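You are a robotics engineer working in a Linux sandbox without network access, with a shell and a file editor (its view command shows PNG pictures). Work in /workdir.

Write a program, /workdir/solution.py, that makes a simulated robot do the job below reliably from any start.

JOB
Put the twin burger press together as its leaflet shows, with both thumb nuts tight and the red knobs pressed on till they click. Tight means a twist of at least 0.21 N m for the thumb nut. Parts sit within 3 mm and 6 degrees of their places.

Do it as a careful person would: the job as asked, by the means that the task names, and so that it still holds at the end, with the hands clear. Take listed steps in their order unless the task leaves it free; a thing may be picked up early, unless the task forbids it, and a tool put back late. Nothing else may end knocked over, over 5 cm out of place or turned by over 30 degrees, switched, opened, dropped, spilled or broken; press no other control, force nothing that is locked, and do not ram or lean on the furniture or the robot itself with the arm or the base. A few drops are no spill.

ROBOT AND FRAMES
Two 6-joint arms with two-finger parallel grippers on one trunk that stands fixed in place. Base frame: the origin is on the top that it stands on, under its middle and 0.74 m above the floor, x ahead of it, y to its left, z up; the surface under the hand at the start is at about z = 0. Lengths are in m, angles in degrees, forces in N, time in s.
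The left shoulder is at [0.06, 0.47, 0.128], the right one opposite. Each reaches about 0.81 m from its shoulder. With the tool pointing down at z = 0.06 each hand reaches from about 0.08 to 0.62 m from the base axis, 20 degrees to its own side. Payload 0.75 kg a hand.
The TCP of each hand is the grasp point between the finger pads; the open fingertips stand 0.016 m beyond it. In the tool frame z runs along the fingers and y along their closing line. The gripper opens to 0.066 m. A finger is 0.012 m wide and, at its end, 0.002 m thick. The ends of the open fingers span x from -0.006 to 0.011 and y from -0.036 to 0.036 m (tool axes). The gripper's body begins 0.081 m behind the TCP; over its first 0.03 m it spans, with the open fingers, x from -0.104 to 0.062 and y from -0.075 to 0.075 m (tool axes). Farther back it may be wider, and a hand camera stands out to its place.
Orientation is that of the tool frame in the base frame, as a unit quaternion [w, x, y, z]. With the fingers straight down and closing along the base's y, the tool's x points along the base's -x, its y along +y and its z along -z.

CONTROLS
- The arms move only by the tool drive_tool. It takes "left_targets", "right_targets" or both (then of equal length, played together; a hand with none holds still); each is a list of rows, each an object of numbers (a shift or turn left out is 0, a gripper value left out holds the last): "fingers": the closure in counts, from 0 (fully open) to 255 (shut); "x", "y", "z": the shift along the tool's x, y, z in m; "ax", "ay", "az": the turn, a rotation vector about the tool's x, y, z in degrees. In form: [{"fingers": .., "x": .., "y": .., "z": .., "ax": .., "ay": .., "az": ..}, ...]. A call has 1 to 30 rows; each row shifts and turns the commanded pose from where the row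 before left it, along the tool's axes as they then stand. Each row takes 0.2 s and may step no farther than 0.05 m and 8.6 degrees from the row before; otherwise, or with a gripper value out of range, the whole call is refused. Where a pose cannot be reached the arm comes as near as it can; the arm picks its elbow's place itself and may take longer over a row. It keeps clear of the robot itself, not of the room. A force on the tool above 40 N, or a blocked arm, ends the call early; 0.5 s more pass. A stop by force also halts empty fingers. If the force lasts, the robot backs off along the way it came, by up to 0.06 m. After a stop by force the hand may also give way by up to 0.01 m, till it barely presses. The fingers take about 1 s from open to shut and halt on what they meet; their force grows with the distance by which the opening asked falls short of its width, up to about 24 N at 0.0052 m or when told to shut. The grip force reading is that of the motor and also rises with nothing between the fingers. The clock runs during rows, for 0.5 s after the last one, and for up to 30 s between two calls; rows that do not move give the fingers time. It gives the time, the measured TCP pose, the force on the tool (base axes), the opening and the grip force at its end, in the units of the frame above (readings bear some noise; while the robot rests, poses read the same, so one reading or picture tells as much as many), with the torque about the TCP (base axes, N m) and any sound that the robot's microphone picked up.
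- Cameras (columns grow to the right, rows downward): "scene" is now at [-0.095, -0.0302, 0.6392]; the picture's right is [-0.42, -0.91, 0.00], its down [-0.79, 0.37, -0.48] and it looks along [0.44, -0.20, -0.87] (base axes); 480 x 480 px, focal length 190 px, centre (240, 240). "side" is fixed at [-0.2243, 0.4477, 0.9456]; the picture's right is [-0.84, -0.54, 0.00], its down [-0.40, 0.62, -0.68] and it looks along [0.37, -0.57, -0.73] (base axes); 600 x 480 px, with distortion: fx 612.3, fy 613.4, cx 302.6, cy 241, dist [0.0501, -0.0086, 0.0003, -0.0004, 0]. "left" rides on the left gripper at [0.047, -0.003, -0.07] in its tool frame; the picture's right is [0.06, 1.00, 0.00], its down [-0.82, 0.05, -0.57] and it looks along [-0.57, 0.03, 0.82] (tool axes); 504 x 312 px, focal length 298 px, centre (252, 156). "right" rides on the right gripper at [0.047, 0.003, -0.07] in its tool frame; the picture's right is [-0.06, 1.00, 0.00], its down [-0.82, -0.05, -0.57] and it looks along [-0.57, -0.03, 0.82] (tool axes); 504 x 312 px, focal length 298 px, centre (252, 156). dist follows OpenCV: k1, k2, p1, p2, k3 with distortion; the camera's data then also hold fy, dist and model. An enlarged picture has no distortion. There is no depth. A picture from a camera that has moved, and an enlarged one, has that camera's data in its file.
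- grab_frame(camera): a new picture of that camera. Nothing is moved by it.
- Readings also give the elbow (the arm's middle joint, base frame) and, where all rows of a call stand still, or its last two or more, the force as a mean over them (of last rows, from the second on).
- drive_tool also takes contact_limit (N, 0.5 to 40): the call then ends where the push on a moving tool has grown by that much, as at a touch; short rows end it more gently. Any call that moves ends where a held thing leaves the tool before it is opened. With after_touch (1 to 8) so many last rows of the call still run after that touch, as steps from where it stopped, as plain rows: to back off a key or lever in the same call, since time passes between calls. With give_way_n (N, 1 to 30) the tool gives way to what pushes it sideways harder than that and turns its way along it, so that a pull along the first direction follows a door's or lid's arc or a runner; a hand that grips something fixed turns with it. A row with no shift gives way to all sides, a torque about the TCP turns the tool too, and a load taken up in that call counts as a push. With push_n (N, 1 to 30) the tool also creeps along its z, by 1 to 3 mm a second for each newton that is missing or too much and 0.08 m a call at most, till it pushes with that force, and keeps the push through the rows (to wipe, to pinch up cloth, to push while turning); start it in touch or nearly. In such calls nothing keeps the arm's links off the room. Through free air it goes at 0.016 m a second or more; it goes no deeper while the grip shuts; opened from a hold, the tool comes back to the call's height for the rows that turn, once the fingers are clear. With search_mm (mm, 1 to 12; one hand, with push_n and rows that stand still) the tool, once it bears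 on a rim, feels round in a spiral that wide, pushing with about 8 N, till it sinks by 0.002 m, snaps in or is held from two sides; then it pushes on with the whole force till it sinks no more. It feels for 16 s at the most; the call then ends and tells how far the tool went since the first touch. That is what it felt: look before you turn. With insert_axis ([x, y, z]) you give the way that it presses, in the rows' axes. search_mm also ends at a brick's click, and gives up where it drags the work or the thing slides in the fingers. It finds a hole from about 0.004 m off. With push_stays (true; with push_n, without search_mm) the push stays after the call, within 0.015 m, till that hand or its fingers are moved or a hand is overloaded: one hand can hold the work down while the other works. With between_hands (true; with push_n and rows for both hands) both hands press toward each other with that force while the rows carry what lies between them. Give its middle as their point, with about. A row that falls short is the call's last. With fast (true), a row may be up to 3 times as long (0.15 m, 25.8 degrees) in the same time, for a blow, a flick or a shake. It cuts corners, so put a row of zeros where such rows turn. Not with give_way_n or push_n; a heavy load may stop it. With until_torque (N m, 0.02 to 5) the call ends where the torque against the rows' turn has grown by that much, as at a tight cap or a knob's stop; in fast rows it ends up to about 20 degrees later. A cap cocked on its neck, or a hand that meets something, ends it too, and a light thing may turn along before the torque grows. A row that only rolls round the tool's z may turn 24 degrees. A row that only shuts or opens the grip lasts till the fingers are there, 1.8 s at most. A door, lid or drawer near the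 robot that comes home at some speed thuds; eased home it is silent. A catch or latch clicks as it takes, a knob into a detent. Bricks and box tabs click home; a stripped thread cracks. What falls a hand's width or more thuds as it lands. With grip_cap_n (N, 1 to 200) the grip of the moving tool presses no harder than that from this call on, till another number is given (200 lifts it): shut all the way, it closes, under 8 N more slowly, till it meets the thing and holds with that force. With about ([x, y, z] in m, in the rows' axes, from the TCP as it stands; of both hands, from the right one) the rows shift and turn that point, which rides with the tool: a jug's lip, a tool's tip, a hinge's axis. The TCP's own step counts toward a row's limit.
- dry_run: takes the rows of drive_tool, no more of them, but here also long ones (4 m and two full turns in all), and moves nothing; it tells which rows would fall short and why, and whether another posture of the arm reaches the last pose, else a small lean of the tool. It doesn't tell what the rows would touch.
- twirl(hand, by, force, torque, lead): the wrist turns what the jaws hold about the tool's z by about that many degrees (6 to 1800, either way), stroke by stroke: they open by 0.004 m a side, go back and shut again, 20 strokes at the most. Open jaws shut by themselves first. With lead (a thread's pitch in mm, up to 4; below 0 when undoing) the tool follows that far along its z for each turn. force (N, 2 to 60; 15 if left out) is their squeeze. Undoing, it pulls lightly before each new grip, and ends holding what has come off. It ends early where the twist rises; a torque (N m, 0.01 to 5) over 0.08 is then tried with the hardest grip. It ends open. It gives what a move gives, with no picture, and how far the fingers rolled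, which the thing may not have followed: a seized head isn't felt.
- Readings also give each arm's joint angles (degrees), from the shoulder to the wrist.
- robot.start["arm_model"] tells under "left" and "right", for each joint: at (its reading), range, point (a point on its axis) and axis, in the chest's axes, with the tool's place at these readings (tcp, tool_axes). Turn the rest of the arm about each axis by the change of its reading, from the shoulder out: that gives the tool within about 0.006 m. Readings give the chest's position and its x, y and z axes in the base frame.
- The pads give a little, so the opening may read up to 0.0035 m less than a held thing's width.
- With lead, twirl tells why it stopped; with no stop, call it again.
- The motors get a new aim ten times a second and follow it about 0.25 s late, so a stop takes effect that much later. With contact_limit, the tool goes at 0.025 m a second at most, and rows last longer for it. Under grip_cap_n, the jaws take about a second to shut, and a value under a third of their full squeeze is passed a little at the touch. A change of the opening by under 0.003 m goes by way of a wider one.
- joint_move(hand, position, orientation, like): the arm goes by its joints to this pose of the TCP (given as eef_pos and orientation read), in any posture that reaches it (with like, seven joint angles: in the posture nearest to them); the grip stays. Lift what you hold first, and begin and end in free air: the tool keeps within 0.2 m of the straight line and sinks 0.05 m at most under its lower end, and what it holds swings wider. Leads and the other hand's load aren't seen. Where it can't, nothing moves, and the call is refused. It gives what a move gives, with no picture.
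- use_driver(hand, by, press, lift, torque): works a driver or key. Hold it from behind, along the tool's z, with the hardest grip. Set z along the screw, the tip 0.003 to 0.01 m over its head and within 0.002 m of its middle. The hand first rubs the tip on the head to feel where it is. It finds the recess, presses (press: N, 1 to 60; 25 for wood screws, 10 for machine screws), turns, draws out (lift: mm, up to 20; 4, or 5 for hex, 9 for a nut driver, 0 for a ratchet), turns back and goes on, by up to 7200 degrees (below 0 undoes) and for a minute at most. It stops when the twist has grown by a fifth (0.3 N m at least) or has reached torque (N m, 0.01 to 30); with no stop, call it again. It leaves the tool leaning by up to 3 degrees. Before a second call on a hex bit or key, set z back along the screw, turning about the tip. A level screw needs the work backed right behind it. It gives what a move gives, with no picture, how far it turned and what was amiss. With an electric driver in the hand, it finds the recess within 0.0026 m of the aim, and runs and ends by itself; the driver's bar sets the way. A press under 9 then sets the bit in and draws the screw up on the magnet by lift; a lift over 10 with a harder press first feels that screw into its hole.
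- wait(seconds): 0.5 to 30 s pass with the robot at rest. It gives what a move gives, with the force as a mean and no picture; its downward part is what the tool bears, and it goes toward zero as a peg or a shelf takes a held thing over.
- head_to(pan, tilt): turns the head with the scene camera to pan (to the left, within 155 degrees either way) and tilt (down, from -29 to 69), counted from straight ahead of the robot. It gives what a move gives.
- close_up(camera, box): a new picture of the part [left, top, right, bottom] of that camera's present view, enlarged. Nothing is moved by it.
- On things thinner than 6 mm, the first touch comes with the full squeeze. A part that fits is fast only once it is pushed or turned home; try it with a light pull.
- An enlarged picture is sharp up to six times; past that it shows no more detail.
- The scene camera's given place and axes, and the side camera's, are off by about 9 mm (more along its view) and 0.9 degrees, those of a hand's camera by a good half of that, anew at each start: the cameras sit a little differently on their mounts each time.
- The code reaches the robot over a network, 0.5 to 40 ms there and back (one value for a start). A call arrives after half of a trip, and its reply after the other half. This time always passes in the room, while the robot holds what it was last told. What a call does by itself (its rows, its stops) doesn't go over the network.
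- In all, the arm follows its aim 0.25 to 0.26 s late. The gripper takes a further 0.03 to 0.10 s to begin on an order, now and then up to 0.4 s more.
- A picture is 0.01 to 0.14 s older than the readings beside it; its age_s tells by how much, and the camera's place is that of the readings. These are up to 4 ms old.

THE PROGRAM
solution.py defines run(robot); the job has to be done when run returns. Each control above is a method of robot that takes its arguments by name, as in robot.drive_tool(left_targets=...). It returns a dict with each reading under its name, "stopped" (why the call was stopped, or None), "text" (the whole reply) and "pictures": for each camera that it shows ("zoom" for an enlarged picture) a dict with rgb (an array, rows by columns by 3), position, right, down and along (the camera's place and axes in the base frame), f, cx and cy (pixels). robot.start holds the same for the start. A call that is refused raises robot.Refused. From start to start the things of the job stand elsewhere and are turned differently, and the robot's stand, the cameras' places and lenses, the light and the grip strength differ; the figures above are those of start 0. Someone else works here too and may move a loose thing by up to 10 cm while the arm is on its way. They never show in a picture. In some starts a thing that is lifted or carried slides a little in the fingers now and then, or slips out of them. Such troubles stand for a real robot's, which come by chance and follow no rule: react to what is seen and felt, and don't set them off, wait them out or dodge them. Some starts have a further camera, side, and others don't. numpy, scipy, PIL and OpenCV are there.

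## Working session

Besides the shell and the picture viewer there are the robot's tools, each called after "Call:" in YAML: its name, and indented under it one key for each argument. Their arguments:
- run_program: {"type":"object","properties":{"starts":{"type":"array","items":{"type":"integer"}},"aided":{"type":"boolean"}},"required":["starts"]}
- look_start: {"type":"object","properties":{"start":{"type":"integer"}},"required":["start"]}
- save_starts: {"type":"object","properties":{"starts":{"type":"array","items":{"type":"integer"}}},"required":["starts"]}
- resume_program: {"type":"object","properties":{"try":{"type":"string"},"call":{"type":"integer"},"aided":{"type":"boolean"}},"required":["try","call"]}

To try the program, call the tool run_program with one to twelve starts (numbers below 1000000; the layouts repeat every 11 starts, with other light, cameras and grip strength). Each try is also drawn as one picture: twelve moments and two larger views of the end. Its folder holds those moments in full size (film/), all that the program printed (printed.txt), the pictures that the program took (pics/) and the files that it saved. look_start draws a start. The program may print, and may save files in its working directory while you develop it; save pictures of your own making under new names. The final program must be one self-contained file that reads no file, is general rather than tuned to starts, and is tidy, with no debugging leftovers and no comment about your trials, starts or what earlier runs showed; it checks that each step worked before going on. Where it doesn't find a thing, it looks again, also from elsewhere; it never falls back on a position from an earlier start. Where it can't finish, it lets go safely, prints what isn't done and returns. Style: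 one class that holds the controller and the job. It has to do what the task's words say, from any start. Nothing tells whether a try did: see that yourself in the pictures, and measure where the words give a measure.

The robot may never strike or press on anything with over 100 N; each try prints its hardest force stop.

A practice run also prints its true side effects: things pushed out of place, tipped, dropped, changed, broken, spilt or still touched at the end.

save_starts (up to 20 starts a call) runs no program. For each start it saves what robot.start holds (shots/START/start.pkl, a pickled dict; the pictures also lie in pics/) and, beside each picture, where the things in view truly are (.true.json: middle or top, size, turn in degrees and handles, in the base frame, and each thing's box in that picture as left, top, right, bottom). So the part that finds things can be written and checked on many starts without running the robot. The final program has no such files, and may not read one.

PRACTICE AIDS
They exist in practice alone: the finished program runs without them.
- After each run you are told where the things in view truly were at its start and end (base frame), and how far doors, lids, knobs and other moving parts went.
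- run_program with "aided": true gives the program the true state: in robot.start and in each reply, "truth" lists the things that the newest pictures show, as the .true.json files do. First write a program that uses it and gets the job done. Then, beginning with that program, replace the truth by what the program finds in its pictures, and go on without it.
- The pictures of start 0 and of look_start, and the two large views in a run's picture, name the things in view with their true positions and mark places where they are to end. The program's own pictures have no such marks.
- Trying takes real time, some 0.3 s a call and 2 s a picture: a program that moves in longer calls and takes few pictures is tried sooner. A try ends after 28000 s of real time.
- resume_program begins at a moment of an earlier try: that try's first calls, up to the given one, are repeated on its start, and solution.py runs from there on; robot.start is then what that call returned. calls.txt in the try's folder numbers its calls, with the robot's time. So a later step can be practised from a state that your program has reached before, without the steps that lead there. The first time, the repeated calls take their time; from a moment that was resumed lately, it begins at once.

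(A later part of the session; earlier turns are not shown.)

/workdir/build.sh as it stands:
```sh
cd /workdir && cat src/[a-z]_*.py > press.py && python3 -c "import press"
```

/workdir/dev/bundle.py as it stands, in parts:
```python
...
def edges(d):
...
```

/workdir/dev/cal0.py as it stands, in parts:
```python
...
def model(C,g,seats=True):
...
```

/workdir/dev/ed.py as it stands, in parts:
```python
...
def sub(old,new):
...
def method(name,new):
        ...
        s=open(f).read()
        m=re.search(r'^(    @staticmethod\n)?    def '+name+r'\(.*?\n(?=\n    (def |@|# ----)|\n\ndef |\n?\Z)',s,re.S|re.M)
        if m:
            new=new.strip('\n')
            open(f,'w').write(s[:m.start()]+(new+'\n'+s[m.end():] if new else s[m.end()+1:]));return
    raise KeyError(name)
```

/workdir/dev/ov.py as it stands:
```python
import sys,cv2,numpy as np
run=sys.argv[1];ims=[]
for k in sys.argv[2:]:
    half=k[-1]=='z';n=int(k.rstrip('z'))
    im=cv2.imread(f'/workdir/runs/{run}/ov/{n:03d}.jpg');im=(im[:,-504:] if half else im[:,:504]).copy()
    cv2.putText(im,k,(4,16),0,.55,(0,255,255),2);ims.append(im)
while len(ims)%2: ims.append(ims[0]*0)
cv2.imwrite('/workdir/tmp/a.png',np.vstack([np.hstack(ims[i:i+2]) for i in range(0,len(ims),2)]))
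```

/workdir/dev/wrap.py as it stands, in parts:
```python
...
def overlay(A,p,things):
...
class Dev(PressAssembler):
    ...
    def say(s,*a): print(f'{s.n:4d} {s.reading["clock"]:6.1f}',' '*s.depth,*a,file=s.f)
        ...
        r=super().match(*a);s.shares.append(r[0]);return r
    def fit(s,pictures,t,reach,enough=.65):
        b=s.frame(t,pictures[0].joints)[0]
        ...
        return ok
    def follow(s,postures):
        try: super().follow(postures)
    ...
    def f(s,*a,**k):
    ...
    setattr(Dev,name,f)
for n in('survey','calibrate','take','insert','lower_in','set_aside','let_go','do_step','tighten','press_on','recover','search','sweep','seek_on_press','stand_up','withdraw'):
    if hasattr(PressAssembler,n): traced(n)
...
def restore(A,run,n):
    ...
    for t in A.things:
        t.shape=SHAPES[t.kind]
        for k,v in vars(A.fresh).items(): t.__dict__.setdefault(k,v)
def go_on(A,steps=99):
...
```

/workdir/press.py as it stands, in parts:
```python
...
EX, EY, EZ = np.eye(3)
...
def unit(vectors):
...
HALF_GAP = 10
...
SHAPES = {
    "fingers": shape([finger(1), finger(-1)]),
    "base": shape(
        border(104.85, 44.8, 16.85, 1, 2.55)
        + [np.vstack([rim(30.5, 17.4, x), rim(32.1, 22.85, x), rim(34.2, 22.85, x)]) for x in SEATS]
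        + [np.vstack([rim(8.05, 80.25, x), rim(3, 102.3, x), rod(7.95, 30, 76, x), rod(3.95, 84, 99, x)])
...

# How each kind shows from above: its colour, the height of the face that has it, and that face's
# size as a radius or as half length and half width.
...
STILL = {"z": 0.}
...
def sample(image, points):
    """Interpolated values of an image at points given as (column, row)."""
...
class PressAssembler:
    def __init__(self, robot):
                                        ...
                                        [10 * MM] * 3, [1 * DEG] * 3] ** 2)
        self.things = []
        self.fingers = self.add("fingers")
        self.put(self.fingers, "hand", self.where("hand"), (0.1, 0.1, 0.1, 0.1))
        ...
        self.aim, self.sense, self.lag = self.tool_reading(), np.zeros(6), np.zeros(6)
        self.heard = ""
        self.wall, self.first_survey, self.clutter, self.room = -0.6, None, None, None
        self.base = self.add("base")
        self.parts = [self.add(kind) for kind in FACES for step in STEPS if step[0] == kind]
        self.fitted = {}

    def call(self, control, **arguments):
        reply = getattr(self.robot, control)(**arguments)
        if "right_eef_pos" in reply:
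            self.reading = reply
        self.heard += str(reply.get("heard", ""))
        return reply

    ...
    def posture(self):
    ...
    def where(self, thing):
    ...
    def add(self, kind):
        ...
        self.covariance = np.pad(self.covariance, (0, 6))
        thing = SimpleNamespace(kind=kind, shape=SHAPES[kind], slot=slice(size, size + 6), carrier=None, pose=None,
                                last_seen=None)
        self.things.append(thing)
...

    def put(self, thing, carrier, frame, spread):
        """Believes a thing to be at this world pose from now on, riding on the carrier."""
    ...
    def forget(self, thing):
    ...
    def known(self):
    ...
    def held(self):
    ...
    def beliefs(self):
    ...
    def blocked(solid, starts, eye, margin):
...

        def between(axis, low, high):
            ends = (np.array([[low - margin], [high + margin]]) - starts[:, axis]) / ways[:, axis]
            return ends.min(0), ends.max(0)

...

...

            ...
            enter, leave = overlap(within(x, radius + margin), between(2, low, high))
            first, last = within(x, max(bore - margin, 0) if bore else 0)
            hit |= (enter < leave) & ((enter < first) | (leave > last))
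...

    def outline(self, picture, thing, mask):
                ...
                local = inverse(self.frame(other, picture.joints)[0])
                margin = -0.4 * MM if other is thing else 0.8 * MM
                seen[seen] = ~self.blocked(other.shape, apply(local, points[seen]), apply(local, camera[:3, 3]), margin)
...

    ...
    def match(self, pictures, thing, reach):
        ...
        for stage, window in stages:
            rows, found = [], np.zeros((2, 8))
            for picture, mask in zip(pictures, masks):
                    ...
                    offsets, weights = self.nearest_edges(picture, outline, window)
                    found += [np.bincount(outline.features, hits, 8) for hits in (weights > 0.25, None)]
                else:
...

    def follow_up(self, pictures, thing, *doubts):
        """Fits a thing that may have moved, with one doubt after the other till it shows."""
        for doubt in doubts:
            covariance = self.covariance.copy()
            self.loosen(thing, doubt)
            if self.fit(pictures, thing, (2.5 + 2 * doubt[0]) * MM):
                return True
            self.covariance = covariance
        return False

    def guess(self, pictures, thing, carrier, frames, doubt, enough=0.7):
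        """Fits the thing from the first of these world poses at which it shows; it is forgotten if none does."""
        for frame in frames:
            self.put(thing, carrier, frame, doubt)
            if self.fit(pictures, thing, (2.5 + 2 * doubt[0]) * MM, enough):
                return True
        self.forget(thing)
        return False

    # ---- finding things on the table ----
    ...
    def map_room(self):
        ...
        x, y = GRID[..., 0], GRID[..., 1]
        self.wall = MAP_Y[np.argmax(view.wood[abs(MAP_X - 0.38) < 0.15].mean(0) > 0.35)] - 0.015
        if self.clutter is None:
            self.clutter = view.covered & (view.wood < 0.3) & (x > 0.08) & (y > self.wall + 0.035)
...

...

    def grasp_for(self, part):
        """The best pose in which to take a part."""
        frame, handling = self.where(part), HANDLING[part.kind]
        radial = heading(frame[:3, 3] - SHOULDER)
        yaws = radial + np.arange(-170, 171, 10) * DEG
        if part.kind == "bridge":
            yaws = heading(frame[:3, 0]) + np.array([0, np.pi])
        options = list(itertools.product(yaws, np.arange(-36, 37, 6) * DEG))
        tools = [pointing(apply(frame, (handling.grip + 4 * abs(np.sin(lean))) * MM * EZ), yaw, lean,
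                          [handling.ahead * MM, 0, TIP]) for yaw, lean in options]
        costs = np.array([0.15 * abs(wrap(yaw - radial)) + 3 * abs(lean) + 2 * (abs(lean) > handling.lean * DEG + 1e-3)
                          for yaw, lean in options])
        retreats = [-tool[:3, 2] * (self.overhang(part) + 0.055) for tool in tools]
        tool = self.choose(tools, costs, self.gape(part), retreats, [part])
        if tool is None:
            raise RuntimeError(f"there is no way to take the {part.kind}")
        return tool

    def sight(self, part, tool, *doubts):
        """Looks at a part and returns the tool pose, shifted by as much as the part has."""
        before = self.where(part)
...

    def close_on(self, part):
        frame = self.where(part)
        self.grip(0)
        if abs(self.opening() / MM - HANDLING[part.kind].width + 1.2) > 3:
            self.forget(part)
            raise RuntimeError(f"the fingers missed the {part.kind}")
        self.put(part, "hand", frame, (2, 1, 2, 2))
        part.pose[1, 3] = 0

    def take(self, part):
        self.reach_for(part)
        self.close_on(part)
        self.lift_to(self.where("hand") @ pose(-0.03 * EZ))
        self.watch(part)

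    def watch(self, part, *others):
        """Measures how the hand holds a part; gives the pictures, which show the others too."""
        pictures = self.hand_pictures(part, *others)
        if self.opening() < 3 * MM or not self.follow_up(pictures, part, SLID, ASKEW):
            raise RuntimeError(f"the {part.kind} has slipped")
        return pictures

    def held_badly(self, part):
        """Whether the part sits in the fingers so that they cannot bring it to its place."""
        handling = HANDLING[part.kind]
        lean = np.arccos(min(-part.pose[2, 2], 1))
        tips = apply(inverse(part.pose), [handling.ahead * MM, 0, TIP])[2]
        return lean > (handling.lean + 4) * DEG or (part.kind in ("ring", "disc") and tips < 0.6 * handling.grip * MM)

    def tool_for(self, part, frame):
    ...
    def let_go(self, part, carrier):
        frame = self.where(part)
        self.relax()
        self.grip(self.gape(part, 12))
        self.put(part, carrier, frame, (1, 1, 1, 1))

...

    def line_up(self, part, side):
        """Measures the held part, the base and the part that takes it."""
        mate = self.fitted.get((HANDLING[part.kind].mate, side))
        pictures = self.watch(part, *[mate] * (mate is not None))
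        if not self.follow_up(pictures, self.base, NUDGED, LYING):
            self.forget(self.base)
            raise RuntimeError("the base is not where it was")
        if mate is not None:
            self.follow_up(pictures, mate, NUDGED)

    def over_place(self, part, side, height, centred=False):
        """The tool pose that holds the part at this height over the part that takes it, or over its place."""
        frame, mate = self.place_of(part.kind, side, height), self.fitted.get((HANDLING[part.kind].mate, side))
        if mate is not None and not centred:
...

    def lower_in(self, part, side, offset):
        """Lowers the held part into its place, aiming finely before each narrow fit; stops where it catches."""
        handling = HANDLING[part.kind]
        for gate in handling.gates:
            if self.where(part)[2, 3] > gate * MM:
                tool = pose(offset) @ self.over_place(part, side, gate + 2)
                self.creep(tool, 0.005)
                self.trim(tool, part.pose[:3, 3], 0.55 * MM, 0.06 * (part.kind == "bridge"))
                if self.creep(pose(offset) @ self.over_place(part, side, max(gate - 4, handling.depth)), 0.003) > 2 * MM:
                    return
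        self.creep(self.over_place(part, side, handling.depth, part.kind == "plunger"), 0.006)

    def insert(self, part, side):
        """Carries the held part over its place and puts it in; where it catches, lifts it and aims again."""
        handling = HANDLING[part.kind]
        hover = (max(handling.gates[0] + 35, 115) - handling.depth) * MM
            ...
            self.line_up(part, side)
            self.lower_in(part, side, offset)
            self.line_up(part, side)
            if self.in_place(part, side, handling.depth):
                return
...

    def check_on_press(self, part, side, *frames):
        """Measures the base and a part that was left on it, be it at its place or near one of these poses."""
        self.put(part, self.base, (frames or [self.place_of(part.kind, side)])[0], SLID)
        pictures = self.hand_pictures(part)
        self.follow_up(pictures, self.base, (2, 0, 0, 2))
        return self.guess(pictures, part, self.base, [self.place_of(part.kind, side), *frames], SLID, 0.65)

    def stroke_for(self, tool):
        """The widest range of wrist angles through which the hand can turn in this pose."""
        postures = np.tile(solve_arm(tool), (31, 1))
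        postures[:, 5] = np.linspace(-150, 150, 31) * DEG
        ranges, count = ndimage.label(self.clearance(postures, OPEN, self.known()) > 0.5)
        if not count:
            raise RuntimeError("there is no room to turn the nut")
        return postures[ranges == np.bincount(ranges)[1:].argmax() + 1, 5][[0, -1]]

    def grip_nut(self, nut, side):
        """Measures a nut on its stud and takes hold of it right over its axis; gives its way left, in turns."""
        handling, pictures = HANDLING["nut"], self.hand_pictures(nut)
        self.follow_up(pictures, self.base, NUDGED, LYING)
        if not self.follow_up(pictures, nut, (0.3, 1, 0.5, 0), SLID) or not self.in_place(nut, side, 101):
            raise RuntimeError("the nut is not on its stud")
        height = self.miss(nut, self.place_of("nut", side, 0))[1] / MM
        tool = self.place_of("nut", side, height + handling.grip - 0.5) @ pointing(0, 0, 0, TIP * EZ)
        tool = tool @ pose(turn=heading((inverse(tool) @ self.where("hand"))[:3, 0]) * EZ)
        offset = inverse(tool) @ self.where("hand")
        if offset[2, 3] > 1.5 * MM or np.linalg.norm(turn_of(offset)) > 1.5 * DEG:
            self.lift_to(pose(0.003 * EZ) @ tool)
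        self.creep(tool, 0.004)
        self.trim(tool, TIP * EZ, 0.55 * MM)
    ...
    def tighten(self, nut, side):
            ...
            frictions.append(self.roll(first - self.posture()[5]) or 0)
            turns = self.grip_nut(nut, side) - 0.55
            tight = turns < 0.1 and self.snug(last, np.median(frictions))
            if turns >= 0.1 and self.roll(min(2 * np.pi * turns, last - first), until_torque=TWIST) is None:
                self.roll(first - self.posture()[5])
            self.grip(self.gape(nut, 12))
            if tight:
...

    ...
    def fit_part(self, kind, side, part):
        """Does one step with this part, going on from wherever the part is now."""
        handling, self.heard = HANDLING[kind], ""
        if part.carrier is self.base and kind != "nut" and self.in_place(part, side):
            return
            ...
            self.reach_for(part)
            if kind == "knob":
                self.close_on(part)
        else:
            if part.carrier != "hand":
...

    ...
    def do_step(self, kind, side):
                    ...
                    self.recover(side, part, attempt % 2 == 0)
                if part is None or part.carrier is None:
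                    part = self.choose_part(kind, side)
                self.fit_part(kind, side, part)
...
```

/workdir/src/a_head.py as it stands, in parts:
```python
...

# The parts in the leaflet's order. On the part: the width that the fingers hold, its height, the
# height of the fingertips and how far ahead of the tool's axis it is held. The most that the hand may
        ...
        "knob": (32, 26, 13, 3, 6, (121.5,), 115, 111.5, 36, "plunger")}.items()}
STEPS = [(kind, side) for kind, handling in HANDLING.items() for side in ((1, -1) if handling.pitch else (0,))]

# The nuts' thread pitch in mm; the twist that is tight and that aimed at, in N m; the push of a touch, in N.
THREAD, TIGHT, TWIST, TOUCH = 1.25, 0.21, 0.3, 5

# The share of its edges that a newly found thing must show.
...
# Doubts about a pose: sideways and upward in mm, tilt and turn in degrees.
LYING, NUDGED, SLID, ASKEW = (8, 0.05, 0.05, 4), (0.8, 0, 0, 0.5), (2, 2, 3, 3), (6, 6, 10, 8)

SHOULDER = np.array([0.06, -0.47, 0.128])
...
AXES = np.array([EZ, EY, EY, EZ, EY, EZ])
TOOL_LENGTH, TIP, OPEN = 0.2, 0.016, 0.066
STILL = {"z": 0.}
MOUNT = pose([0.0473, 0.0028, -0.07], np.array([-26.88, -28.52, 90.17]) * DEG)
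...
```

```bash
cd /workdir; cp -r src src_v2; python3 - <<'E'
import sys; sys.path.insert(0,'dev')
from ed import *
# wall
sub('''        self.wall = MAP_Y[np.argmax(view.wood[abs(MAP_X - 0.38) < 0.15].mean(0) > 0.35)] - 0.015
''','''        table_edge = ndimage.gaussian_filter1d(view.wood[abs(MAP_X - 0.38) < 0.15].mean(0), 2, order=1)
        self.wall = MAP_Y[(table_edge * (abs(SHOULDER[1] - MAP_Y - 0.15) < 0.1)).argmax()] - 0.015
''')
# handling table
s=open('src/a_head.py').read()
a=s.index("# The parts in the leaflet's order."); b=s.index("STEPS = ")
s=s[:a]+'''# The parts in the leaflet's order. On the part: the width that the fingers hold, its height, and the
# height of the fingertips. How much wider they open to let go, and the leans that the hand may have.
# For its underside, above the table: where it must pass into a narrow fit, the depth to which the hand
# brings it and where it rests. Its distance from the press's middle, and the kind of part that it goes
# into or onto where that is loose itself.
HANDLING = {kind: SimpleNamespace(**dict(zip(
    ("width", "height", "grip", "slack", "leans", "gates", "depth", "rest", "pitch", "mate"), row)))
    for kind, row in {
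        "ring": (60, 32, 15, 6, (-18, 18), (23,), 17, 17, 36, None),
        "disc": (52, 10, 4.6, 4, (-3, 3), (49,), 46.2, 17, 36, "ring"),
        "plunger": (12, 95, 66, 12, (-6, 18), (49,), 27, 27, 36, "ring"),
        "bridge": (28, 10, 2.5, 12, (-18, 18), (121.5, 108), 80, 80, 0, None),
        "nut": (29.5, 15, 6.5, 12, (-12, 12), (102.3,), 98.5, 90, 88, None),
        "knob": (32, 26, 13, 12, (-6, 6), (121.5,), 115, 111.5, 36, "plunger")}.items()}
'''+s[b:]
open('src/a_head.py','w').write(s)
sub('''STEPS = [(kind, side) for kind, handling in HANDLING.items() for side in ((1, -1) if handling.pitch else (0,))]
''','''STEPS = [(kind, side) for kind, handling in HANDLING.items() for side in ((1, -1) if handling.pitch else (0,))]

# The width of a plunger's pin and the height of the fingertips on it, where the rod is out of reach.
PIN_WIDTH, PIN_GRIP = 8, 84
''')
sub('''LYING, NUDGED, SLID, ASKEW = (8, 0.05, 0.05, 4), (0.8, 0, 0, 0.5), (2, 2, 3, 3), (6, 6, 10, 8)
''','''STEADY, NUDGED, LYING = (0.25, 0.1, 0.25, 0.25), (0.8, 0, 0, 0.5), (8, 0.05, 0.05, 4)
SLID, ASKEW = (2, 2, 3, 3), (6, 6, 10, 8)
''')
sub('''TOOL_LENGTH, TIP, OPEN = 0.2, 0.016, 0.066
''','''TOOL_LENGTH, TIP, OPEN, FOOT = 0.2, 0.016, 0.066, 0.125
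PINCH = np.array([0.003, 0, TIP])
''')
# estimator
sub('''margin = -0.4 * MM if other is thing else 0.8 * MM''','''margin = (-0.4 if other is thing else 1.8 if other.carrier == "hand" else 0.8) * MM''')
method('follow_up','''
    def follow_up(self, pictures, thing, *doubts):
        """Fits a thing that may have moved. A greater doubt counts only where it explains clearly more."""
        start, prior, best, result = self.beliefs(), self.covariance, 0.57, None
        for doubt in doubts:
            if best < 0.85:
                self.covariance = prior.copy()
                self.loosen(thing, doubt)
                share, covariance = self.match(pictures, thing, (2.5 + 2 * doubt[0]) * MM)
                if share >= best + 0.08:
                    best, result = share, (self.beliefs(), covariance)
                self.believe(start)
        beliefs, self.covariance = result or (start, prior)
        self.believe(beliefs)
        return result is not None

    def in_view(self, pictures, thing):
        return sum(len(self.outline(picture, thing, self.open_view(picture)).pixels) for picture in pictures) > 30
''')
# grasping
method('gape','''
    @staticmethod
    def gape(part, spare=18):
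        return min(OPEN, (HANDLING[part.kind].width + spare) * MM)

    @staticmethod
    def leans_too_far(part, lean, slack):
        low, high = HANDLING[part.kind].leans
        return not low - slack < lean / DEG < high + slack
''')
method('grasp_for','''
    def grasp_for(self, part):
        """The best pose in which to take a part."""
        frame, handling = self.where(part), HANDLING[part.kind]
        radial = heading(frame[:3, 3] - SHOULDER)
        yaws = radial + np.arange(-170, 171, 10) * DEG
        if part.kind == "bridge":
            yaws = heading(frame[:3, 0]) + np.array([0, np.pi])
        options = list(itertools.product(yaws, np.arange(-36, 37, 6) * DEG))
        costs = np.array([0.15 * abs(wrap(yaw - radial)) + 3 * abs(lean) + 2 * self.leans_too_far(part, lean, 1)
                          for yaw, lean in options])
        for grip in [handling.grip] + [PIN_GRIP] * (part.kind == "plunger"):
            tools = [pointing(apply(frame, (grip + 4 * abs(np.sin(lean))) * MM * EZ), yaw, lean, PINCH)
                     for yaw, lean in options]
            retreats = [-tool[:3, 2] * (self.overhang(part) + 0.055) for tool in tools]
            tool = self.choose(tools, costs, self.gape(part), retreats, [part])
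            if tool is not None:
                return tool
        raise RuntimeError(f"there is no way to take the {part.kind}")
''')
method('close_on','''
    def close_on(self, part):
        frame, width = self.where(part), HANDLING[part.kind].width
        self.grip(0)
        if not (PIN_WIDTH if part.kind == "plunger" else width) - 4.2 < self.opening() / MM < width + 1.8:
            self.forget(part)
            raise RuntimeError(f"the fingers missed the {part.kind}")
        self.put(part, "hand", frame, (2, 1, 2, 2))
        part.pose[1, 3] = 0

    def draw_out(self, part):
        """Draws the held part away from the arm's foot, under whose rim it would catch when lifted."""
        outline = apply(self.where(part), part.shape.edges[:, :3])
        overlap = FOOT - np.linalg.norm((outline - SHOULDER)[:, :2], axis=1).min()
        if overlap > 0:
            outward = heading(outline.mean(0) - SHOULDER)
            ways = [apply(pose(turn=(outward + turn) * EZ), overlap / np.cos(turn) * EX) + 0.005 * EZ
                    for turn in np.array([0, 25, -25, 50, -50]) * DEG]
            way = max(ways, key=lambda way: min(self.distance_to_things(outline + way).min(), 0.01))
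            self.slide(pose(way) @ self.where("hand"), 0.004)
''')
sub('''        self.close_on(part)
        self.lift_to(''','''        self.close_on(part)
        self.draw_out(part)
        self.lift_to(''')
sub('''not self.follow_up(pictures, part, SLID, ASKEW):
            raise''','''not self.follow_up(pictures, part, STEADY, SLID, ASKEW):
            raise''')
method('held_badly','''
    def held_badly(self, part):
        """Whether the part sits in the fingers so that they cannot bring it to its place."""
        grip, tips = HANDLING[part.kind].grip, apply(inverse(part.pose), PINCH)[2] / MM
        shallow = {"ring": tips < 0.6 * grip, "disc": tips < 0.6 * grip, "plunger": tips > grip + 12}.get(part.kind)
        return shallow or self.leans_too_far(part, np.arctan2(*(part.pose[2, :3] @ part.pose[:3, :3].T * 0 - part.pose[:3, 2])[::2]), 4)
''')
sub('''np.arctan2(*(part.pose[2, :3] @ part.pose[:3, :3].T * 0 - part.pose[:3, 2])[::2])''','''np.arctan2(-part.pose[0, 2], -part.pose[2, 2])''')
sub('''        self.relax()
        self.grip(self.gape(part, 12))''','''        self.relax()
        self.grip(self.gape(part, HANDLING[part.kind].slack))''')
method('line_up','''
    def line_up(self, part, side):
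        """Measures the held part, the base and the part that takes it."""
        mate = self.fitted.get((HANDLING[part.kind].mate, side))
        pictures = self.watch(part, *[mate] * (mate is not None))
        if not self.follow_up(pictures, self.base, NUDGED, LYING) and self.in_view(pictures, self.base):
            self.forget(self.base)
            raise RuntimeError("the base is not where it was")
        if mate is not None:
            self.follow_up(pictures, mate, STEADY, SLID)
''')
method('check_on_press','''
    def check_on_press(self, part, side, *frames):
        """Measures the base and a part that was left on it, be it at its place or near one of these poses.

        The parts that others are still to go into or onto are measured too.
        """
        self.put(part, self.base, (frames or [self.place_of(part.kind, side)])[0], SLID)
        pictures = self.hand_pictures(part)
        self.follow_up(pictures, self.base, (2, 0, 0, 2))
        found = self.guess(pictures, part, self.base, [self.place_of(part.kind, side), *frames], SLID, 0.65)
        for other in self.fitted.values():
            if other.kind == ("plunger" if ("plunger", -1) in self.fitted else "ring") and other is not part:
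                self.follow_up(pictures, other, STEADY, SLID)
        return found

    def reseat(self, ring, side):
        """Sets a ring that rides on the lip of its seat back in, lifting it so little that its filling stays."""
        self.reach_for(ring)
        if not self.in_place(ring, side):
            self.close_on(ring)
            try:
                self.slide(self.over_place(ring, side, HANDLING["ring"].gates[0] + 2), 0.003)
                self.line_up(ring, side)
                self.lower_in(ring, side, 0 * EX)
            finally:
                self.let_go(ring, self.base)
        self.rise(self.overhang(ring) + 0.03)
        self.check_on_press(ring, side)
''')
sub('''            turns = self.grip_nut(nut, side) - 0.55
            tight = turns < 0.1 and self.snug(last, np.median(frictions))
            if turns >= 0.1 and self.roll(min(2 * np.pi * turns, last - first), until_torque=TWIST) is None:
                self.roll(first - self.posture()[5])
''','''            free = 2 * np.pi * (self.grip_nut(nut, side) - 1.3)
            stiff = free > 0.5 and self.roll(min(free, last - first), until_torque=TWIST) is None
            if stiff:
                self.roll(first - self.posture()[5])
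            tight = not stiff and free < last - first - 0.5 and self.snug(last, np.median(frictions))
''')
E
grep -n "ahead" src/*.py; sed -n '/do_step nut 1/,/do_step nut -1/p' runs/014_start20/log.txt | grep -E "roll|miss" | cut -c1-100 | sed -n '1,60p'
```

```text
src/d_move.py:91:        """Leads the joints through these true postures, each ahead by its friction."""
 409  496.8    miss [0.3 7.9 0.5]
 412  502.7    roll -260 twist 0.02 tool [ 328.7 -193.   120.7]
 414  502.7    miss [0.3 7.9 0.4]
 414  502.7    miss [ 0.3 97.9  0.4]
 419  511.7    roll 300 twist 0.01 tool [ 326.7 -190.5  118.2]
 421  516.6    roll -300 twist 0.01 tool [ 327.  -192.4  118.1]
 423  516.6    miss [0.4 7.2 0.4]
 423  516.6    miss [ 0.4 97.2  0.4]
 427  524.3    roll 300 twist 0.04 tool [ 326.8 -189.7  117. ]
 429  529.2    roll -300 twist -0.0 tool [ 326.1 -189.8  117. ]
 431  529.2    miss [0.4 6.3 0.4]
 431  529.2    miss [ 0.4 96.3  0.4]
 440  542.6    roll 300 twist 0.01 tool [ 326.5 -190.4  115.4]
 442  547.5    roll -301 twist 0.02 tool [ 327.7 -191.   115.3]
 444  547.5    miss [0.5 5.4 0.5]
 444  547.5    miss [ 0.5 95.4  0.5]
 450  558.0    roll 300 twist 0.05 tool [ 326.5 -190.5  115.2]
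 452  562.9    roll -300 twist 0.02 tool [ 326.4 -191.3  114.6]
 454  562.9    miss [0.4 4.2 0.5]
 454  562.9    miss [ 0.4 94.2  0.5]
 459  572.4    roll 300 twist 0.05 tool [ 326.1 -191.5  115.3]
 461  577.3    roll -301 twist -0.01 tool [ 326.  -193.1  114.3]
 463  577.3    miss [0.4 3.5 0.5]
 463  577.3    miss [ 0.4 93.5  0.5]
 468  585.9    roll 300 twist 0.06 tool [ 326.4 -190.2  111.8]
 470  590.8    roll -300 twist 0.01 tool [ 326.  -189.   111.1]
 472  590.8    miss [0.4 2.4 0.4]
 472  590.8    miss [ 0.4 92.4  0.4]
 484  608.3    roll 300 twist 0.0 tool [ 326.5 -190.   110.5]
 486  613.2    roll -299 twist -0.02 tool [ 327.5 -191.2  110.5]
 488  613.2    miss [0.3 0.7 0.1]
 488  613.2    miss [ 0.3 90.7  0.1]
 496  623.8    roll 20 twist 0.05 tool [ 325.4 -191.1  110. ]
 497  624.9    roll 20 twist 0.07 tool [ 325.4 -190.9  110. ]
 498  626.1    roll 19 twist 0.08 tool [ 325.4 -190.9  109.9]
 499  627.2    roll 17 twist 0.07 tool [ 325.5 -190.8  109.9]
 500  628.4    roll 18 twist 0.12 tool [ 325.6 -190.8  109.8]
 501  629.5    roll 14 twist 0.38 tool [ 325.7 -190.8  109.8]
 505  632.8   miss [0.4 0.2 0.7]
```

```bash
cd /workdir; python3 - <<'E'
import sys; sys.path.insert(0,'dev')
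from ed import *
sub('''            stiff = free > 0.5 and self.roll(min(free, last - first), until_torque=TWIST) is None
            if stiff:
                self.roll(first - self.posture()[5])
            tight = not stiff and free < last - first - 0.5 and self.snug(last, np.median(frictions))
''','''            if free > 0.5 and self.roll(min(free, last - first), until_torque=TWIST) is None:
                self.roll(first - self.posture()[5])
            tight = free < last - first and self.snug(last, np.median(frictions))
''')
E
sh build.sh; time python3 dev/replay.py runs/014_start26 812
cat > solution.py <<'E'
import sys; sys.path[:0]=['/workdir','/workdir/dev']
import wrap as W
from press import *
def job(A):
    part=A.held()
    r=A.call("drive_tool", right_targets=[STILL]*4, push_n=25, search_mm=4)
    print(r['text'][:1500])
    A.restart_aim()
    A.line_up(part,-1); A.in_place(part,-1)
    if 'snap' not in A.heard: A.press_on()
    A.let_go(part,A.base); f=A.where(part); A.rise(0.045); print(A.check_on_press(part,-1,f),A.in_place(part,-1),A.heard)
def run(robot): W.run(robot, job, ('014_start26', 812))
E
```

```text
Setback with a plunger: the arm stopped: stopped in row 7 (right hand): the held thing left the tool; the commanded pose is now the measured one.
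Setback with a plunger: the arm stopped: stopped in row 1 (right hand): the held thing left the tool; the commanded pose is now the measured one.
saved 812 [('ring', 1), ('ring', -1), ('disc', 1), ('disc', -1), ('plunger', 1), ('plunger', -1), ('bridge', 0), ('nut', 1), ('nut', -1), ('knob', 1)] knob
real	0m34.097s
user	0m59.236s
sys	0m0.400s
```

Call:
resume_program:
  try: "014_start26"
  call: 812

```text
start 26: the program ran to its end; ended at 1028 s after 9 calls; force stops 0; side effects: none; picture: runs/016_start26/film.png
truly, at the start (base frame, m): press base middle [0.192, -0.173, 0.051], turned -16.0 degrees; press bridge middle [0.398, -0.017, 0.005], turned -87.0 degrees; mould ring middle [0.357, -0.303, 0.016], turned 26.0 degrees; mould disc middle [0.32, 0.099, 0.005], turned 172.0 degrees; press plunger middle [0.212, -0.021, 0.047], turned -147.0 degrees; mould ring middle [0.328, 0.001, 0.016], turned -100.0 degrees; mould disc middle [0.22, 0.095, 0.005], turned 48.0 degrees; press plunger middle [0.108, -0.301, 0.047], turned -123.0 degrees; thumb nut middle [0.005, -0.355, 0.008], turned -100.0 degrees; push knob middle [0.495, -0.429, 0.013], turned -101.0 degrees; thumb nut middle [0.323, -0.485, 0.008], turned -38.0 degrees; push knob middle [0.198, -0.426, 0.013], turned -134.0 degrees; pump spout middle [0.309, 0.178, 0.011], turned -90.0 degrees; pump spout middle [0.419, 0.178, 0.011], turned -90.0 degrees; pump barrel middle [0.371, 0.265, 0.067], turned 90.0 degrees; pump barrel middle [0.419, 0.265, 0.067], turned 90.0 degrees
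truly, at the end (base frame, m): press base middle [0.191, -0.174, 0.051], turned -17.0 degrees; press bridge middle [0.19, -0.174, 0.085], turned 162.0 degrees; mould ring middle [0.224, -0.185, 0.033], turned 118.0 degrees; mould disc middle [0.224, -0.184, 0.022], turned 75.0 degrees; press plunger middle [0.224, -0.185, 0.074], turned -84.0 degrees; mould ring middle [0.156, -0.163, 0.033], turned -137.0 degrees; mould disc middle [0.157, -0.163, 0.022], turned -94.0 degrees; press plunger middle [0.156, -0.162, 0.074], turned 156.0 degrees; thumb nut middle [0.107, -0.148, 0.097], turned -90.0 degrees; push knob middle [0.224, -0.185, 0.125], turned 112.0 degrees; thumb nut middle [0.275, -0.2, 0.097], turned 32.0 degrees; push knob middle [0.156, -0.162, 0.125], turned -60.0 degrees; pump stand middle [0.332, 0.41, 0.02], turned -90.0 degrees; drip pan middle [0.216, 0.41, 0.008], turned -92.0 degrees; pump barrel middle [0.371, 0.265, 0.067], turned 90.0 degrees; pump plunger middle [0.323, 0.265, 0.061], turned 90.0 degrees
clock: 1023.4
left_eef_pos: [0.2998, 0.4727, 0.2598]
left_orientation: [-0.003, 0.001, 1.0, -0.004]
left_contact_force: [0.0, 0.5, 0.3]
left_mean force: [0.05, 0.01, 0.04]
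left_ft_torque: [0.03, 0.0, 0.0]
left_grip_width: 0.066
left_gripper_force: 0.0
left_joint angles: [-1.0, -22.0, 0.0, 106.0, 0.5, 96.4, -1.1]
left_elbow: [0.003, 0.4691, 0.4291]
right_eef_pos: [0.2143, -0.1824, 0.1415]
right_orientation: [-0.012, 0.917, -0.398, -0.029]
right_contact_force: [-2.3, -3.1, 6.4]
right_mean force: [-0.35, -1.02, 10.27]
right_ft_torque: [0.03, -0.03, -0.01]
right_grip_width: 0.0307
right_gripper_force: 21.1
right_joint angles: [59.7, -4.3, 0.0, 111.9, 3.7, 71.5, -74.6]
right_elbow: [0.0789, -0.438, 0.4319]
right joints allow a turn about the tool's z of: [250.0, -100.0]
the right tool went since the first touch: [-0.0046, 0.0019, -0.0102]
chest position: [0.0, -0.0001, 0.128]
chest axes: [[1.0, 0.0, 0.0001], [0.0, 1.0, 0.0], [-0.0001, 0.0, 1.0]]
head pan, tilt: [-30.0, 54.0]
heard: snap
stopped in row 4 (right hand): it sank and bears again, or is held from two sides; the commanded pose is now the measured one
True False snap
```

```bash
cd /workdir; cut -c1-200 runs/016_start26/log.txt; ls runs/016_start26/ov; python3 dev/ov.py 016_start26 $(ls runs/016_start26/ov | sed 's/.jpg//' | sed -n '2p') $(ls runs/016_start26/ov | sed 's/.jpg//' | sed -n '3p')z $(ls runs/016_start26/ov | sed 's/.jpg//' | tail -1)  $(ls runs/016_start26/ov | sed 's/.jpg//' | tail -1)z
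```

```text
 813 1023.4  CALL drive_tool {'push_n': 25, 'search_mm': 4} the right tool went since the first touch: [-0.0046, 0.0019, -0.0102] | heard: snap | stopped in row 4 (right hand): it sank and bears again
 816 1023.4  miss [4.4 2.5 1.3]
 816 1023.4  >> let_go knob base
 817 1024.9   move 1 to [ 220.4 -183.3  142.6] err [ 0.  -0.   0.1] F [-1.8 -3.2  4. ]
 818 1026.0   grip 44 -> 43.7
 819 1028.4  move 7 to [ 220.4 -183.3  187.7] err [ 0.2  0.4 -2.1] F [ 0.1  0.5 -1.6]
 821 1028.4  fit#1 knob ok 0.94 0.88 0.00 0.00 0.81 0.96 at [ 223.1 -186.9  114.3] d [-1.3  0.4  2.8] tilt [-0.3 -0.1] 
 821 1028.4  miss [1.3 2.8 0.3]
 821 1028.4  errors [ 1.8  0.1 -0.4 -4.8 -0.1 -2.7] [-2.8  1.6 -0.5] wall -0.5995000000000064 real 22.36972737312317
001.jpgTraceback (most recent call last):
  File "/workdir/dev/ov.py", line 4, in <module>
    half=k[-1]=='z';n=int(k.rstrip('z'))
                      ~~~^^^^^^^^^^^^^^^
ValueError: invalid literal for int() with base 10: ''
```

```bash
cd /workdir; python3 - <<'E'
s=open('dev/wrap.py').read()
old=s[s.index("    def fit(s,"):s.index("    def follow(s,")]
new='''    def fit(s,pictures,t,*a): return s.logged(super().fit,pictures,t,*a)
    def follow_up(s,pictures,t,*a): return s.logged(super().follow_up,pictures,t,*a)
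    def logged(s,f,pictures,t,*args):
        b=s.frame(t,pictures[0].joints)[0]
        ok=f(pictures,t,*args);s.k+=1
        a=s.frame(t,pictures[0].joints)[0];loc=t.pose
        s.say(f'fit#{s.k} {t.kind}','ok' if ok else 'NO',' '.join(f'{x:.2f}' for x in s.shares),'at',a[:3,3]/MM,'d',(a-b)[:3,3]/MM,'tilt',a[:2,2]/DEG,*(['in hand',loc[:3,3]/MM,f'{np.arccos(min(1,-loc[2,2]))/DEG:.0f}'] if t.carrier=='hand' else ['on base',loc[:3,3]/MM] if t.carrier is s.base else []),f'yaw {heading(a[:3,0])/DEG:.1f}'*(t.kind=='base'));s.shares=[]
        if pictures[0].joints is not None:
            sel=pictures[:2] if len(pictures)<5 else pictures[1:4:2]
            cv2.imwrite(f'ov/{s.k:03d}.jpg',np.hstack([overlay(s,p,[t]) for p in sel]),[1,88])
        return ok
'''
s=s.replace(old,new).replace("'stand_up',","'stand_up','reseat','draw_out',")
open('dev/wrap.py','w').write(s)
E
python3 dev/ov.py 014_start26 195 198 201 196z
```

```text
(no output)
```

View /workdir/tmp/a.png

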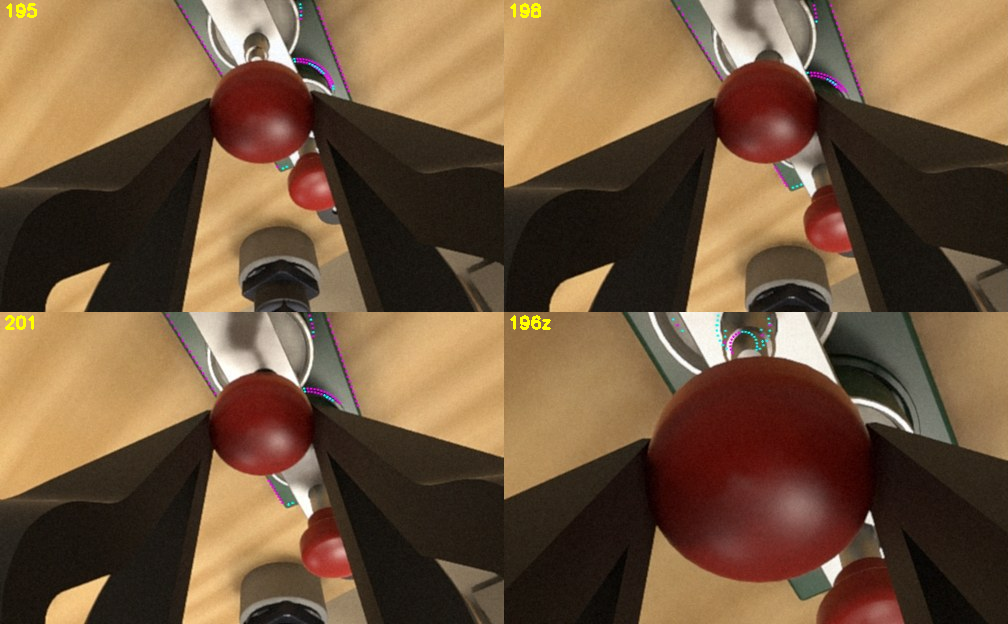

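```bash
cd /workdir; python3 - <<'E'
import sys; sys.path.insert(0,'dev')
from ed import *
method('outline','''
    def edges_of(self, thing, picture, eye):
        """The samples of a thing's edges that make its outline from this eye: where they are, which way is
        outward, and how the state moves them that way."""
        frame, slopes = self.frame(thing, picture.joints)
        points, tangents, first, second, rounding = np.split(thing.shape.edges, [3, 6, 9, 12], 1)
        if thing.kind == "fingers":
            points = points + np.sign(points * EY) * (picture.opening / 2 - HALF_GAP * MM)
        across = unit(np.cross(tangents, apply(inverse(frame), eye) - points))
        across[(across * (first + second)).sum(1) < 0] *= -1
        seen = ((across * first).sum(1) >= 0) & ((across * second).sum(1) >= 0)
        points, across = apply(frame, points + rounding * across)[seen], across[seen] @ frame[:3, :3].T
        return points, across, np.hstack([across, np.cross(points, across)]) @ slopes, thing.shape.features[seen]

    def outline(self, picture, thing, mask):
        """The thing's visible edge samples in the picture; the base's take in the parts that are fitted to it."""
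        camera, camera_slopes = self.camera(picture)
        members = [thing] + [part for part in self.fitted.values() if part.carrier is thing]
        edges = [self.edges_of(member, picture, camera[:3, 3]) for member in members]
        owners = np.repeat([member.number for member in members], [len(edge[0]) for edge in edges])
        points, across, slopes, features = (np.concatenate(column) for column in zip(*edges))
        pixels = self.project(picture, camera, points)
        seen = sample(mask, pixels[None])[0] > (thing.kind != "fingers")
        for other in self.known():
            if seen.any():
                local = inverse(self.frame(other, picture.joints)[0])
                margin = np.where(owners[seen] == other.number, -0.4, 1.8 if other.carrier == "hand" else 0.8) * MM
                seen[seen] = ~self.blocked(other.shape, apply(local, points[seen]), apply(local, camera[:3, 3]), margin)
        points, across = points[seen], across[seen]
        normals = across @ camera[:3, :2]
        depths = (points - camera[:3, 3]) @ camera[:3, 2]
        return SimpleNamespace(
            pixels=pixels[seen], normals=unit(normals), scale=depths * np.linalg.norm(normals, axis=1) / picture.focal,
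            slopes=slopes[seen] - np.hstack([across, np.cross(points, across)]) @ camera_slopes,
            features=(features + FEATURES * owners)[seen])
''')
sub('''ends = (np.array([[low - margin], [high + margin]]) - starts[:, axis]) / ways[:, axis]''',
    '''ends = np.array([low - margin - starts[:, axis], high + margin - starts[:, axis]]) / ways[:, axis]''')
sub('''within(x, max(bore - margin, 0) if bore else 0)''','''within(x, np.maximum(bore - margin, 0) * (bore > 0))''')
sub('''rows, found = [], np.zeros((2, 8))''','''rows, found = [], np.zeros((2, FEATURES * len(self.things)))''')
sub('''found += [np.bincount(outline.features, hits, 8) for hits in (weights > 0.25, None)]''',
    '''found += [np.bincount(outline.features, hits, found.shape[1]) for hits in (weights > 0.25, None)]''')
sub('''        thing = SimpleNamespace(kind=kind, shape=SHAPES[kind], slot=slice(size, size + 6), carrier=None, pose=None,
                                last_seen=None)''','''        thing = SimpleNamespace(kind=kind, shape=SHAPES[kind], number=len(self.things), slot=slice(size, size + 6),
                                carrier=None, pose=None, last_seen=None)''')
sub('''# How each kind shows from above''','''FEATURES = max(model.features.max() for model in SHAPES.values()) + 1

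# How each kind shows from above''')
sub('''}

FEATURES =''','''}
FEATURES =''')
sub('''SLID, ASKEW = (2''','''SEATED, SLID, ASKEW = (0.45, 0.15, 0.25, 0.3), (2''')
sub('''        self.things = []
''','''        self.things, self.fitted = [], {}
''')
sub('''        self.fitted = {}

    def call''','''
    def call''')
method('check_on_press','''
    def check_on_press(self, part, side, *frames):
        """Measures the press and a part that was left on it, be it at its place or near one of these poses."""
        for step, other in self.fitted.items():
            if self.in_place(other, step[1]):
                self.put(other, self.base, self.place_of(*step), SEATED)
        place, mate = self.place_of(part.kind, side), self.mate_of(part, side)
        self.put(part, self.base, place, SEATED)
        pictures = self.hand_pictures(part)
        self.follow_up(pictures, self.base, NUDGED, LYING)
        if mate is not None:
            self.follow_up(pictures, mate, STEADY, SLID)
        return self.follow_up(pictures, part, STEADY, SLID) or self.guess(pictures, part, self.base, frames, SLID, 0.65)
''')
sub('''    def line_up(self, part, side):
        """Measures the held part, the base and the part that takes it."""
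        mate = self.fitted.get((HANDLING[part.kind].mate, side))
''','''    def mate_of(self, part, side):
        return self.fitted.get((HANDLING[part.kind].mate, side))

    def line_up(self, part, side):
        """Measures the held part, the base and the part that takes it."""
        mate = self.mate_of(part, side)
''')
sub('''self.place_of(part.kind, side, height), self.fitted.get((HANDLING[part.kind].mate, side))''','''self.place_of(part.kind, side, height), self.mate_of(part, side)''')
method('lower_in','''
    def lower_in(self, part, side, offset):
        """Lowers the held part into its place, aiming finely before each narrow fit; False where it catches."""
        handling = HANDLING[part.kind]
        for gate in handling.gates:
            if self.where(part)[2, 3] > gate * MM:
                tool = pose(offset) @ self.over_place(part, side, gate + 2)
                self.creep(tool, 0.005)
                self.trim(tool, part.pose[:3, 3], 0.55 * MM, 0.06 * (part.kind == "bridge"))
                tool = pose(offset) @ self.over_place(part, side, max(gate - 4, handling.depth))
                if self.creep(tool, 0.003) > 2 * MM:
                    return False
        self.creep(self.over_place(part, side, handling.depth, part.kind == "plunger"), 0.006)
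        return True
''')
sub('''            self.lower_in(part, side, offset)
            self.line_up(part, side)
''','''            if not self.lower_in(part, side, offset) and part.kind == "knob" and self.press_on(search_mm=4):
                return
            self.line_up(part, side)
''')
method('press_on','''
    def press_on(self, force=25, **options):
        """Presses the held knob down unless it has clicked already; tells whether it has clicked then."""
        if not self.clicked:
            self.call("drive_tool", right_targets=[STILL] * (4 if options else 12), push_n=force, **options)
            self.restart_aim()
        return self.clicked
''')
sub('''        self.heard = ""
''','''        self.clicked = False
''')
sub('''        self.heard += str(reply.get("heard", ""))
''','''        self.clicked |= any(sound in str(reply.get("heard")) for sound in ("snap", "click"))
''')
sub('''        handling, self.heard = HANDLING[kind], ""
''','''        handling, self.clicked = HANDLING[kind], False
''')
sub('''            if kind == "knob":
                self.press_on()
''','''            if kind == "knob" and not self.press_on():
                self.press_on(30)
''')
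sub('''                if part is None or part.carrier is None:
''','''                if attempt < 3 and self.held() is None and ("bridge", 0) not in self.fitted:
                    self.mend_rings()
                if part is None or part.carrier is None:
''')
sub('''    def stroke_for(self, tool):''','''    def mend_rings(self):
        for (kind, side), part in self.fitted.items():
            if kind == "ring" and not self.in_place(part, side):
                self.reseat(part, side)

    def stroke_for(self, tool):''')
s=open('dev/wrap.py').read()
s=s.replace("        t.shape=SHAPES[t.kind]\n","        t.shape=SHAPES[t.kind];t.number=[id(x) for x in A.things].index(id(t))\n")
open('dev/wrap.py','w').write(s)
E
sh build.sh; cat > solution.py <<'E'
import sys; sys.path[:0]=['/workdir','/workdir/dev']
import wrap as W
from press import *
def job(A):
    for step, other in A.fitted.items(): A.put(other, A.base, A.place_of(*step), SEATED)
    W.go_on(A)
def run(robot): W.run(robot, job, ('014_start26', 774))
E
```

```text
(no output)
```

Call:
resume_program:
  try: "014_start26"
  call: 774

```text
start 26: the program ran to its end; ended at 1035 s after 47 calls; force stops 0; side effects: none; picture: runs/017_start26/film.png
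truly, at the start (base frame, m): press base middle [0.192, -0.173, 0.051], turned -16.0 degrees; press bridge middle [0.398, -0.017, 0.005], turned -87.0 degrees; mould ring middle [0.357, -0.303, 0.016], turned 26.0 degrees; mould disc middle [0.32, 0.099, 0.005], turned 172.0 degrees; press plunger middle [0.212, -0.021, 0.047], turned -147.0 degrees; mould ring middle [0.328, 0.001, 0.016], turned -100.0 degrees; mould disc middle [0.22, 0.095, 0.005], turned 48.0 degrees; press plunger middle [0.108, -0.301, 0.047], turned -123.0 degrees; thumb nut middle [0.005, -0.355, 0.008], turned -100.0 degrees; push knob middle [0.495, -0.429, 0.013], turned -101.0 degrees; thumb nut middle [0.323, -0.485, 0.008], turned -38.0 degrees; push knob middle [0.198, -0.426, 0.013], turned -134.0 degrees; pump spout middle [0.309, 0.178, 0.011], turned -90.0 degrees; pump spout middle [0.419, 0.178, 0.011], turned -90.0 degrees; pump barrel middle [0.371, 0.265, 0.067], turned 90.0 degrees; pump barrel middle [0.419, 0.265, 0.067], turned 90.0 degrees
truly, at the end (base frame, m): press base middle [0.191, -0.174, 0.051], turned -17.0 degrees; press bridge middle [0.19, -0.174, 0.085], turned 162.0 degrees; mould ring middle [0.224, -0.184, 0.033], turned 118.0 degrees; mould disc middle [0.224, -0.184, 0.022], turned 76.0 degrees; press plunger middle [0.224, -0.184, 0.074], turned -83.0 degrees; mould ring middle [0.156, -0.163, 0.033], turned -137.0 degrees; mould disc middle [0.157, -0.163, 0.022], turned -94.0 degrees; press plunger middle [0.156, -0.162, 0.074], turned 156.0 degrees; thumb nut middle [0.107, -0.148, 0.097], turned -90.0 degrees; push knob middle [0.224, -0.184, 0.125], turned 122.0 degrees; thumb nut middle [0.275, -0.2, 0.097], turned 32.0 degrees; push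 knob middle [0.156, -0.162, 0.125], turned -60.0 degrees; pump stand middle [0.332, 0.41, 0.02], turned -90.0 degrees; drip pan middle [0.216, 0.41, 0.008], turned -92.0 degrees; pump barrel middle [0.371, 0.265, 0.067], turned 90.0 degrees; pump plunger middle [0.323, 0.265, 0.061], turned 90.0 degrees
```

```bash
cd /workdir; sed -n '/insert/,$p' runs/017_start26/log.txt | grep -v " move " | cut -c1-180; python3 dev/ov.py 017_start26 5 8 13 15z
```

```text
 793  992.6   >> insert knob -1
 794  992.6    choose q [ 60.5  -3.7 110.8  -0.6  73.  -87.1] lean 1 room 2.47
 799 1005.2    fit#194 knob ok 0.94 at [ 224.8 -188.2  155.2] d [ 0.1 -0.1  0.1] tilt [-0.  -0.2] in hand [ 2.7 -0.  27.9] 1 
 799 1005.2    fit#195 base ok 0.90 at [ 190.  -177.5    0. ] d [-0.4 -0.   0. ] tilt [ 0. -0.] yaw 162.7
 799 1005.2    fit#196 plunger ok 0.94 at [ 224.4 -188.8   27. ] d [ 0. -0. -0.] tilt [ 0. -0.] on base [-36.2   0.5  27. ] 
 803 1007.5    fit#197 knob ok 0.95 at [ 224.  -187.7  131.3] d [ 0.  -0.   0.1] tilt [-0.1 -0. ] in hand [ 2.7  0.  27.9] 0 
 803 1007.5    fit#198 base ok 0.93 at [ 189.8 -177.5    0. ] d [-0.2 -0.   0. ] tilt [ 0. -0.] yaw 162.7
 803 1007.5    fit#199 plunger ok 1.00 at [ 224.3 -188.9   27. ] d [ 0. -0. -0.] tilt [ 0.  -0.1] on base [-36.3   0.6  27. ] 
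 803 1007.5    >> lower_in knob -1
 812 1017.1    fit#200 knob ok 0.94 at [ 223.8 -187.8  114.8] d [ 0.  -0.1  0.1] tilt [ 0.1 -0.2] in hand [ 2.8  0.1 27.8] 0 
 812 1017.1    fit#201 base ok 0.89 at [ 190.  -177.7    0. ] d [ 0.2 -0.2 -0. ] tilt [ 0. -0.] yaw 162.8
 812 1017.1    fit#202 plunger ok 1.00 at [ 224.6 -188.8   27. ] d [0.  0.2 0. ] tilt [ 0.  -0.1] on base [-36.3   0.3  27. ] 
 812 1017.1    miss [0.9 3.2 0.2]
 812 1017.1   >> press_on
 813 1020.6    CALL drive_tool {'push_n': 25} heard: snap tool [ 221.4 -186.2  137.5] open 0.0307
 813 1020.6   >> let_go knob base
 815 1022.9    grip 44 -> 44.8
 817 1026.9   miss [0.1 0.  0. ]
 817 1026.9   miss [ 0.2 -0.   0. ]
 817 1026.9   miss [ 0. -0.  0.]
 817 1026.9   miss [ 0. -0.  0.]
 817 1026.9   miss [ 0.3 -0.   0.1]
 817 1026.9   miss [ 0.4 -0.   0. ]
 817 1026.9   miss [ 0.8 -0.   0.1]
 817 1026.9   miss [ 0.3 -0.1  0. ]
 817 1026.9   miss [0. 0. 0.]
 817 1026.9   miss [0.9 0.1 0. ]
 819 1026.9   fit#203 base ok 0.91 at [ 189.9 -177.5    0. ] d [-0.1  0.2  0. ] tilt [ 0. -0.] yaw 162.7
 819 1026.9   fit#204 plunger NO 0.00 0.00 at [ 224.3 -188.2   27. ] d [0. 0. 0.] tilt [ 0. -0.] on base [-36.   0.  27.] 
 819 1026.9   fit#205 knob ok 0.97 at [ 223.9 -188.1  111.5] d [-0.5  0.1  0. ] tilt [-0. -0.] on base [-35.6  -0.  111.5] 
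 819 1026.9   miss [0.4 0.  0. ]
 819 1026.9  >> withdraw
 820 1028.6   grip 66 -> 65.8
 821 1035.2  errors [ 1.2  0.3 -0.  -4.3 -0.3 -2.7] [-2.8  1.5 -0.5] wall -0.5995000000000064 real 76.23978018760681[ WARN:0@0.011] global loadsave.cpp:275 findDecoder imread_('/workdir/runs/017_start26/ov/005.jpg'): can't open/read file: check file path/integrity
Traceback (most recent call last):
  File "/workdir/dev/ov.py", line 5, in <module>
    im=cv2.imread(f'/workdir/runs/{run}/ov/{n:03d}.jpg');im=(im[:,-504:] if half else im[:,:504]).copy()
                                                                                      ~~^^^^^^^^
TypeError: 'NoneType' object is not subscriptable
```

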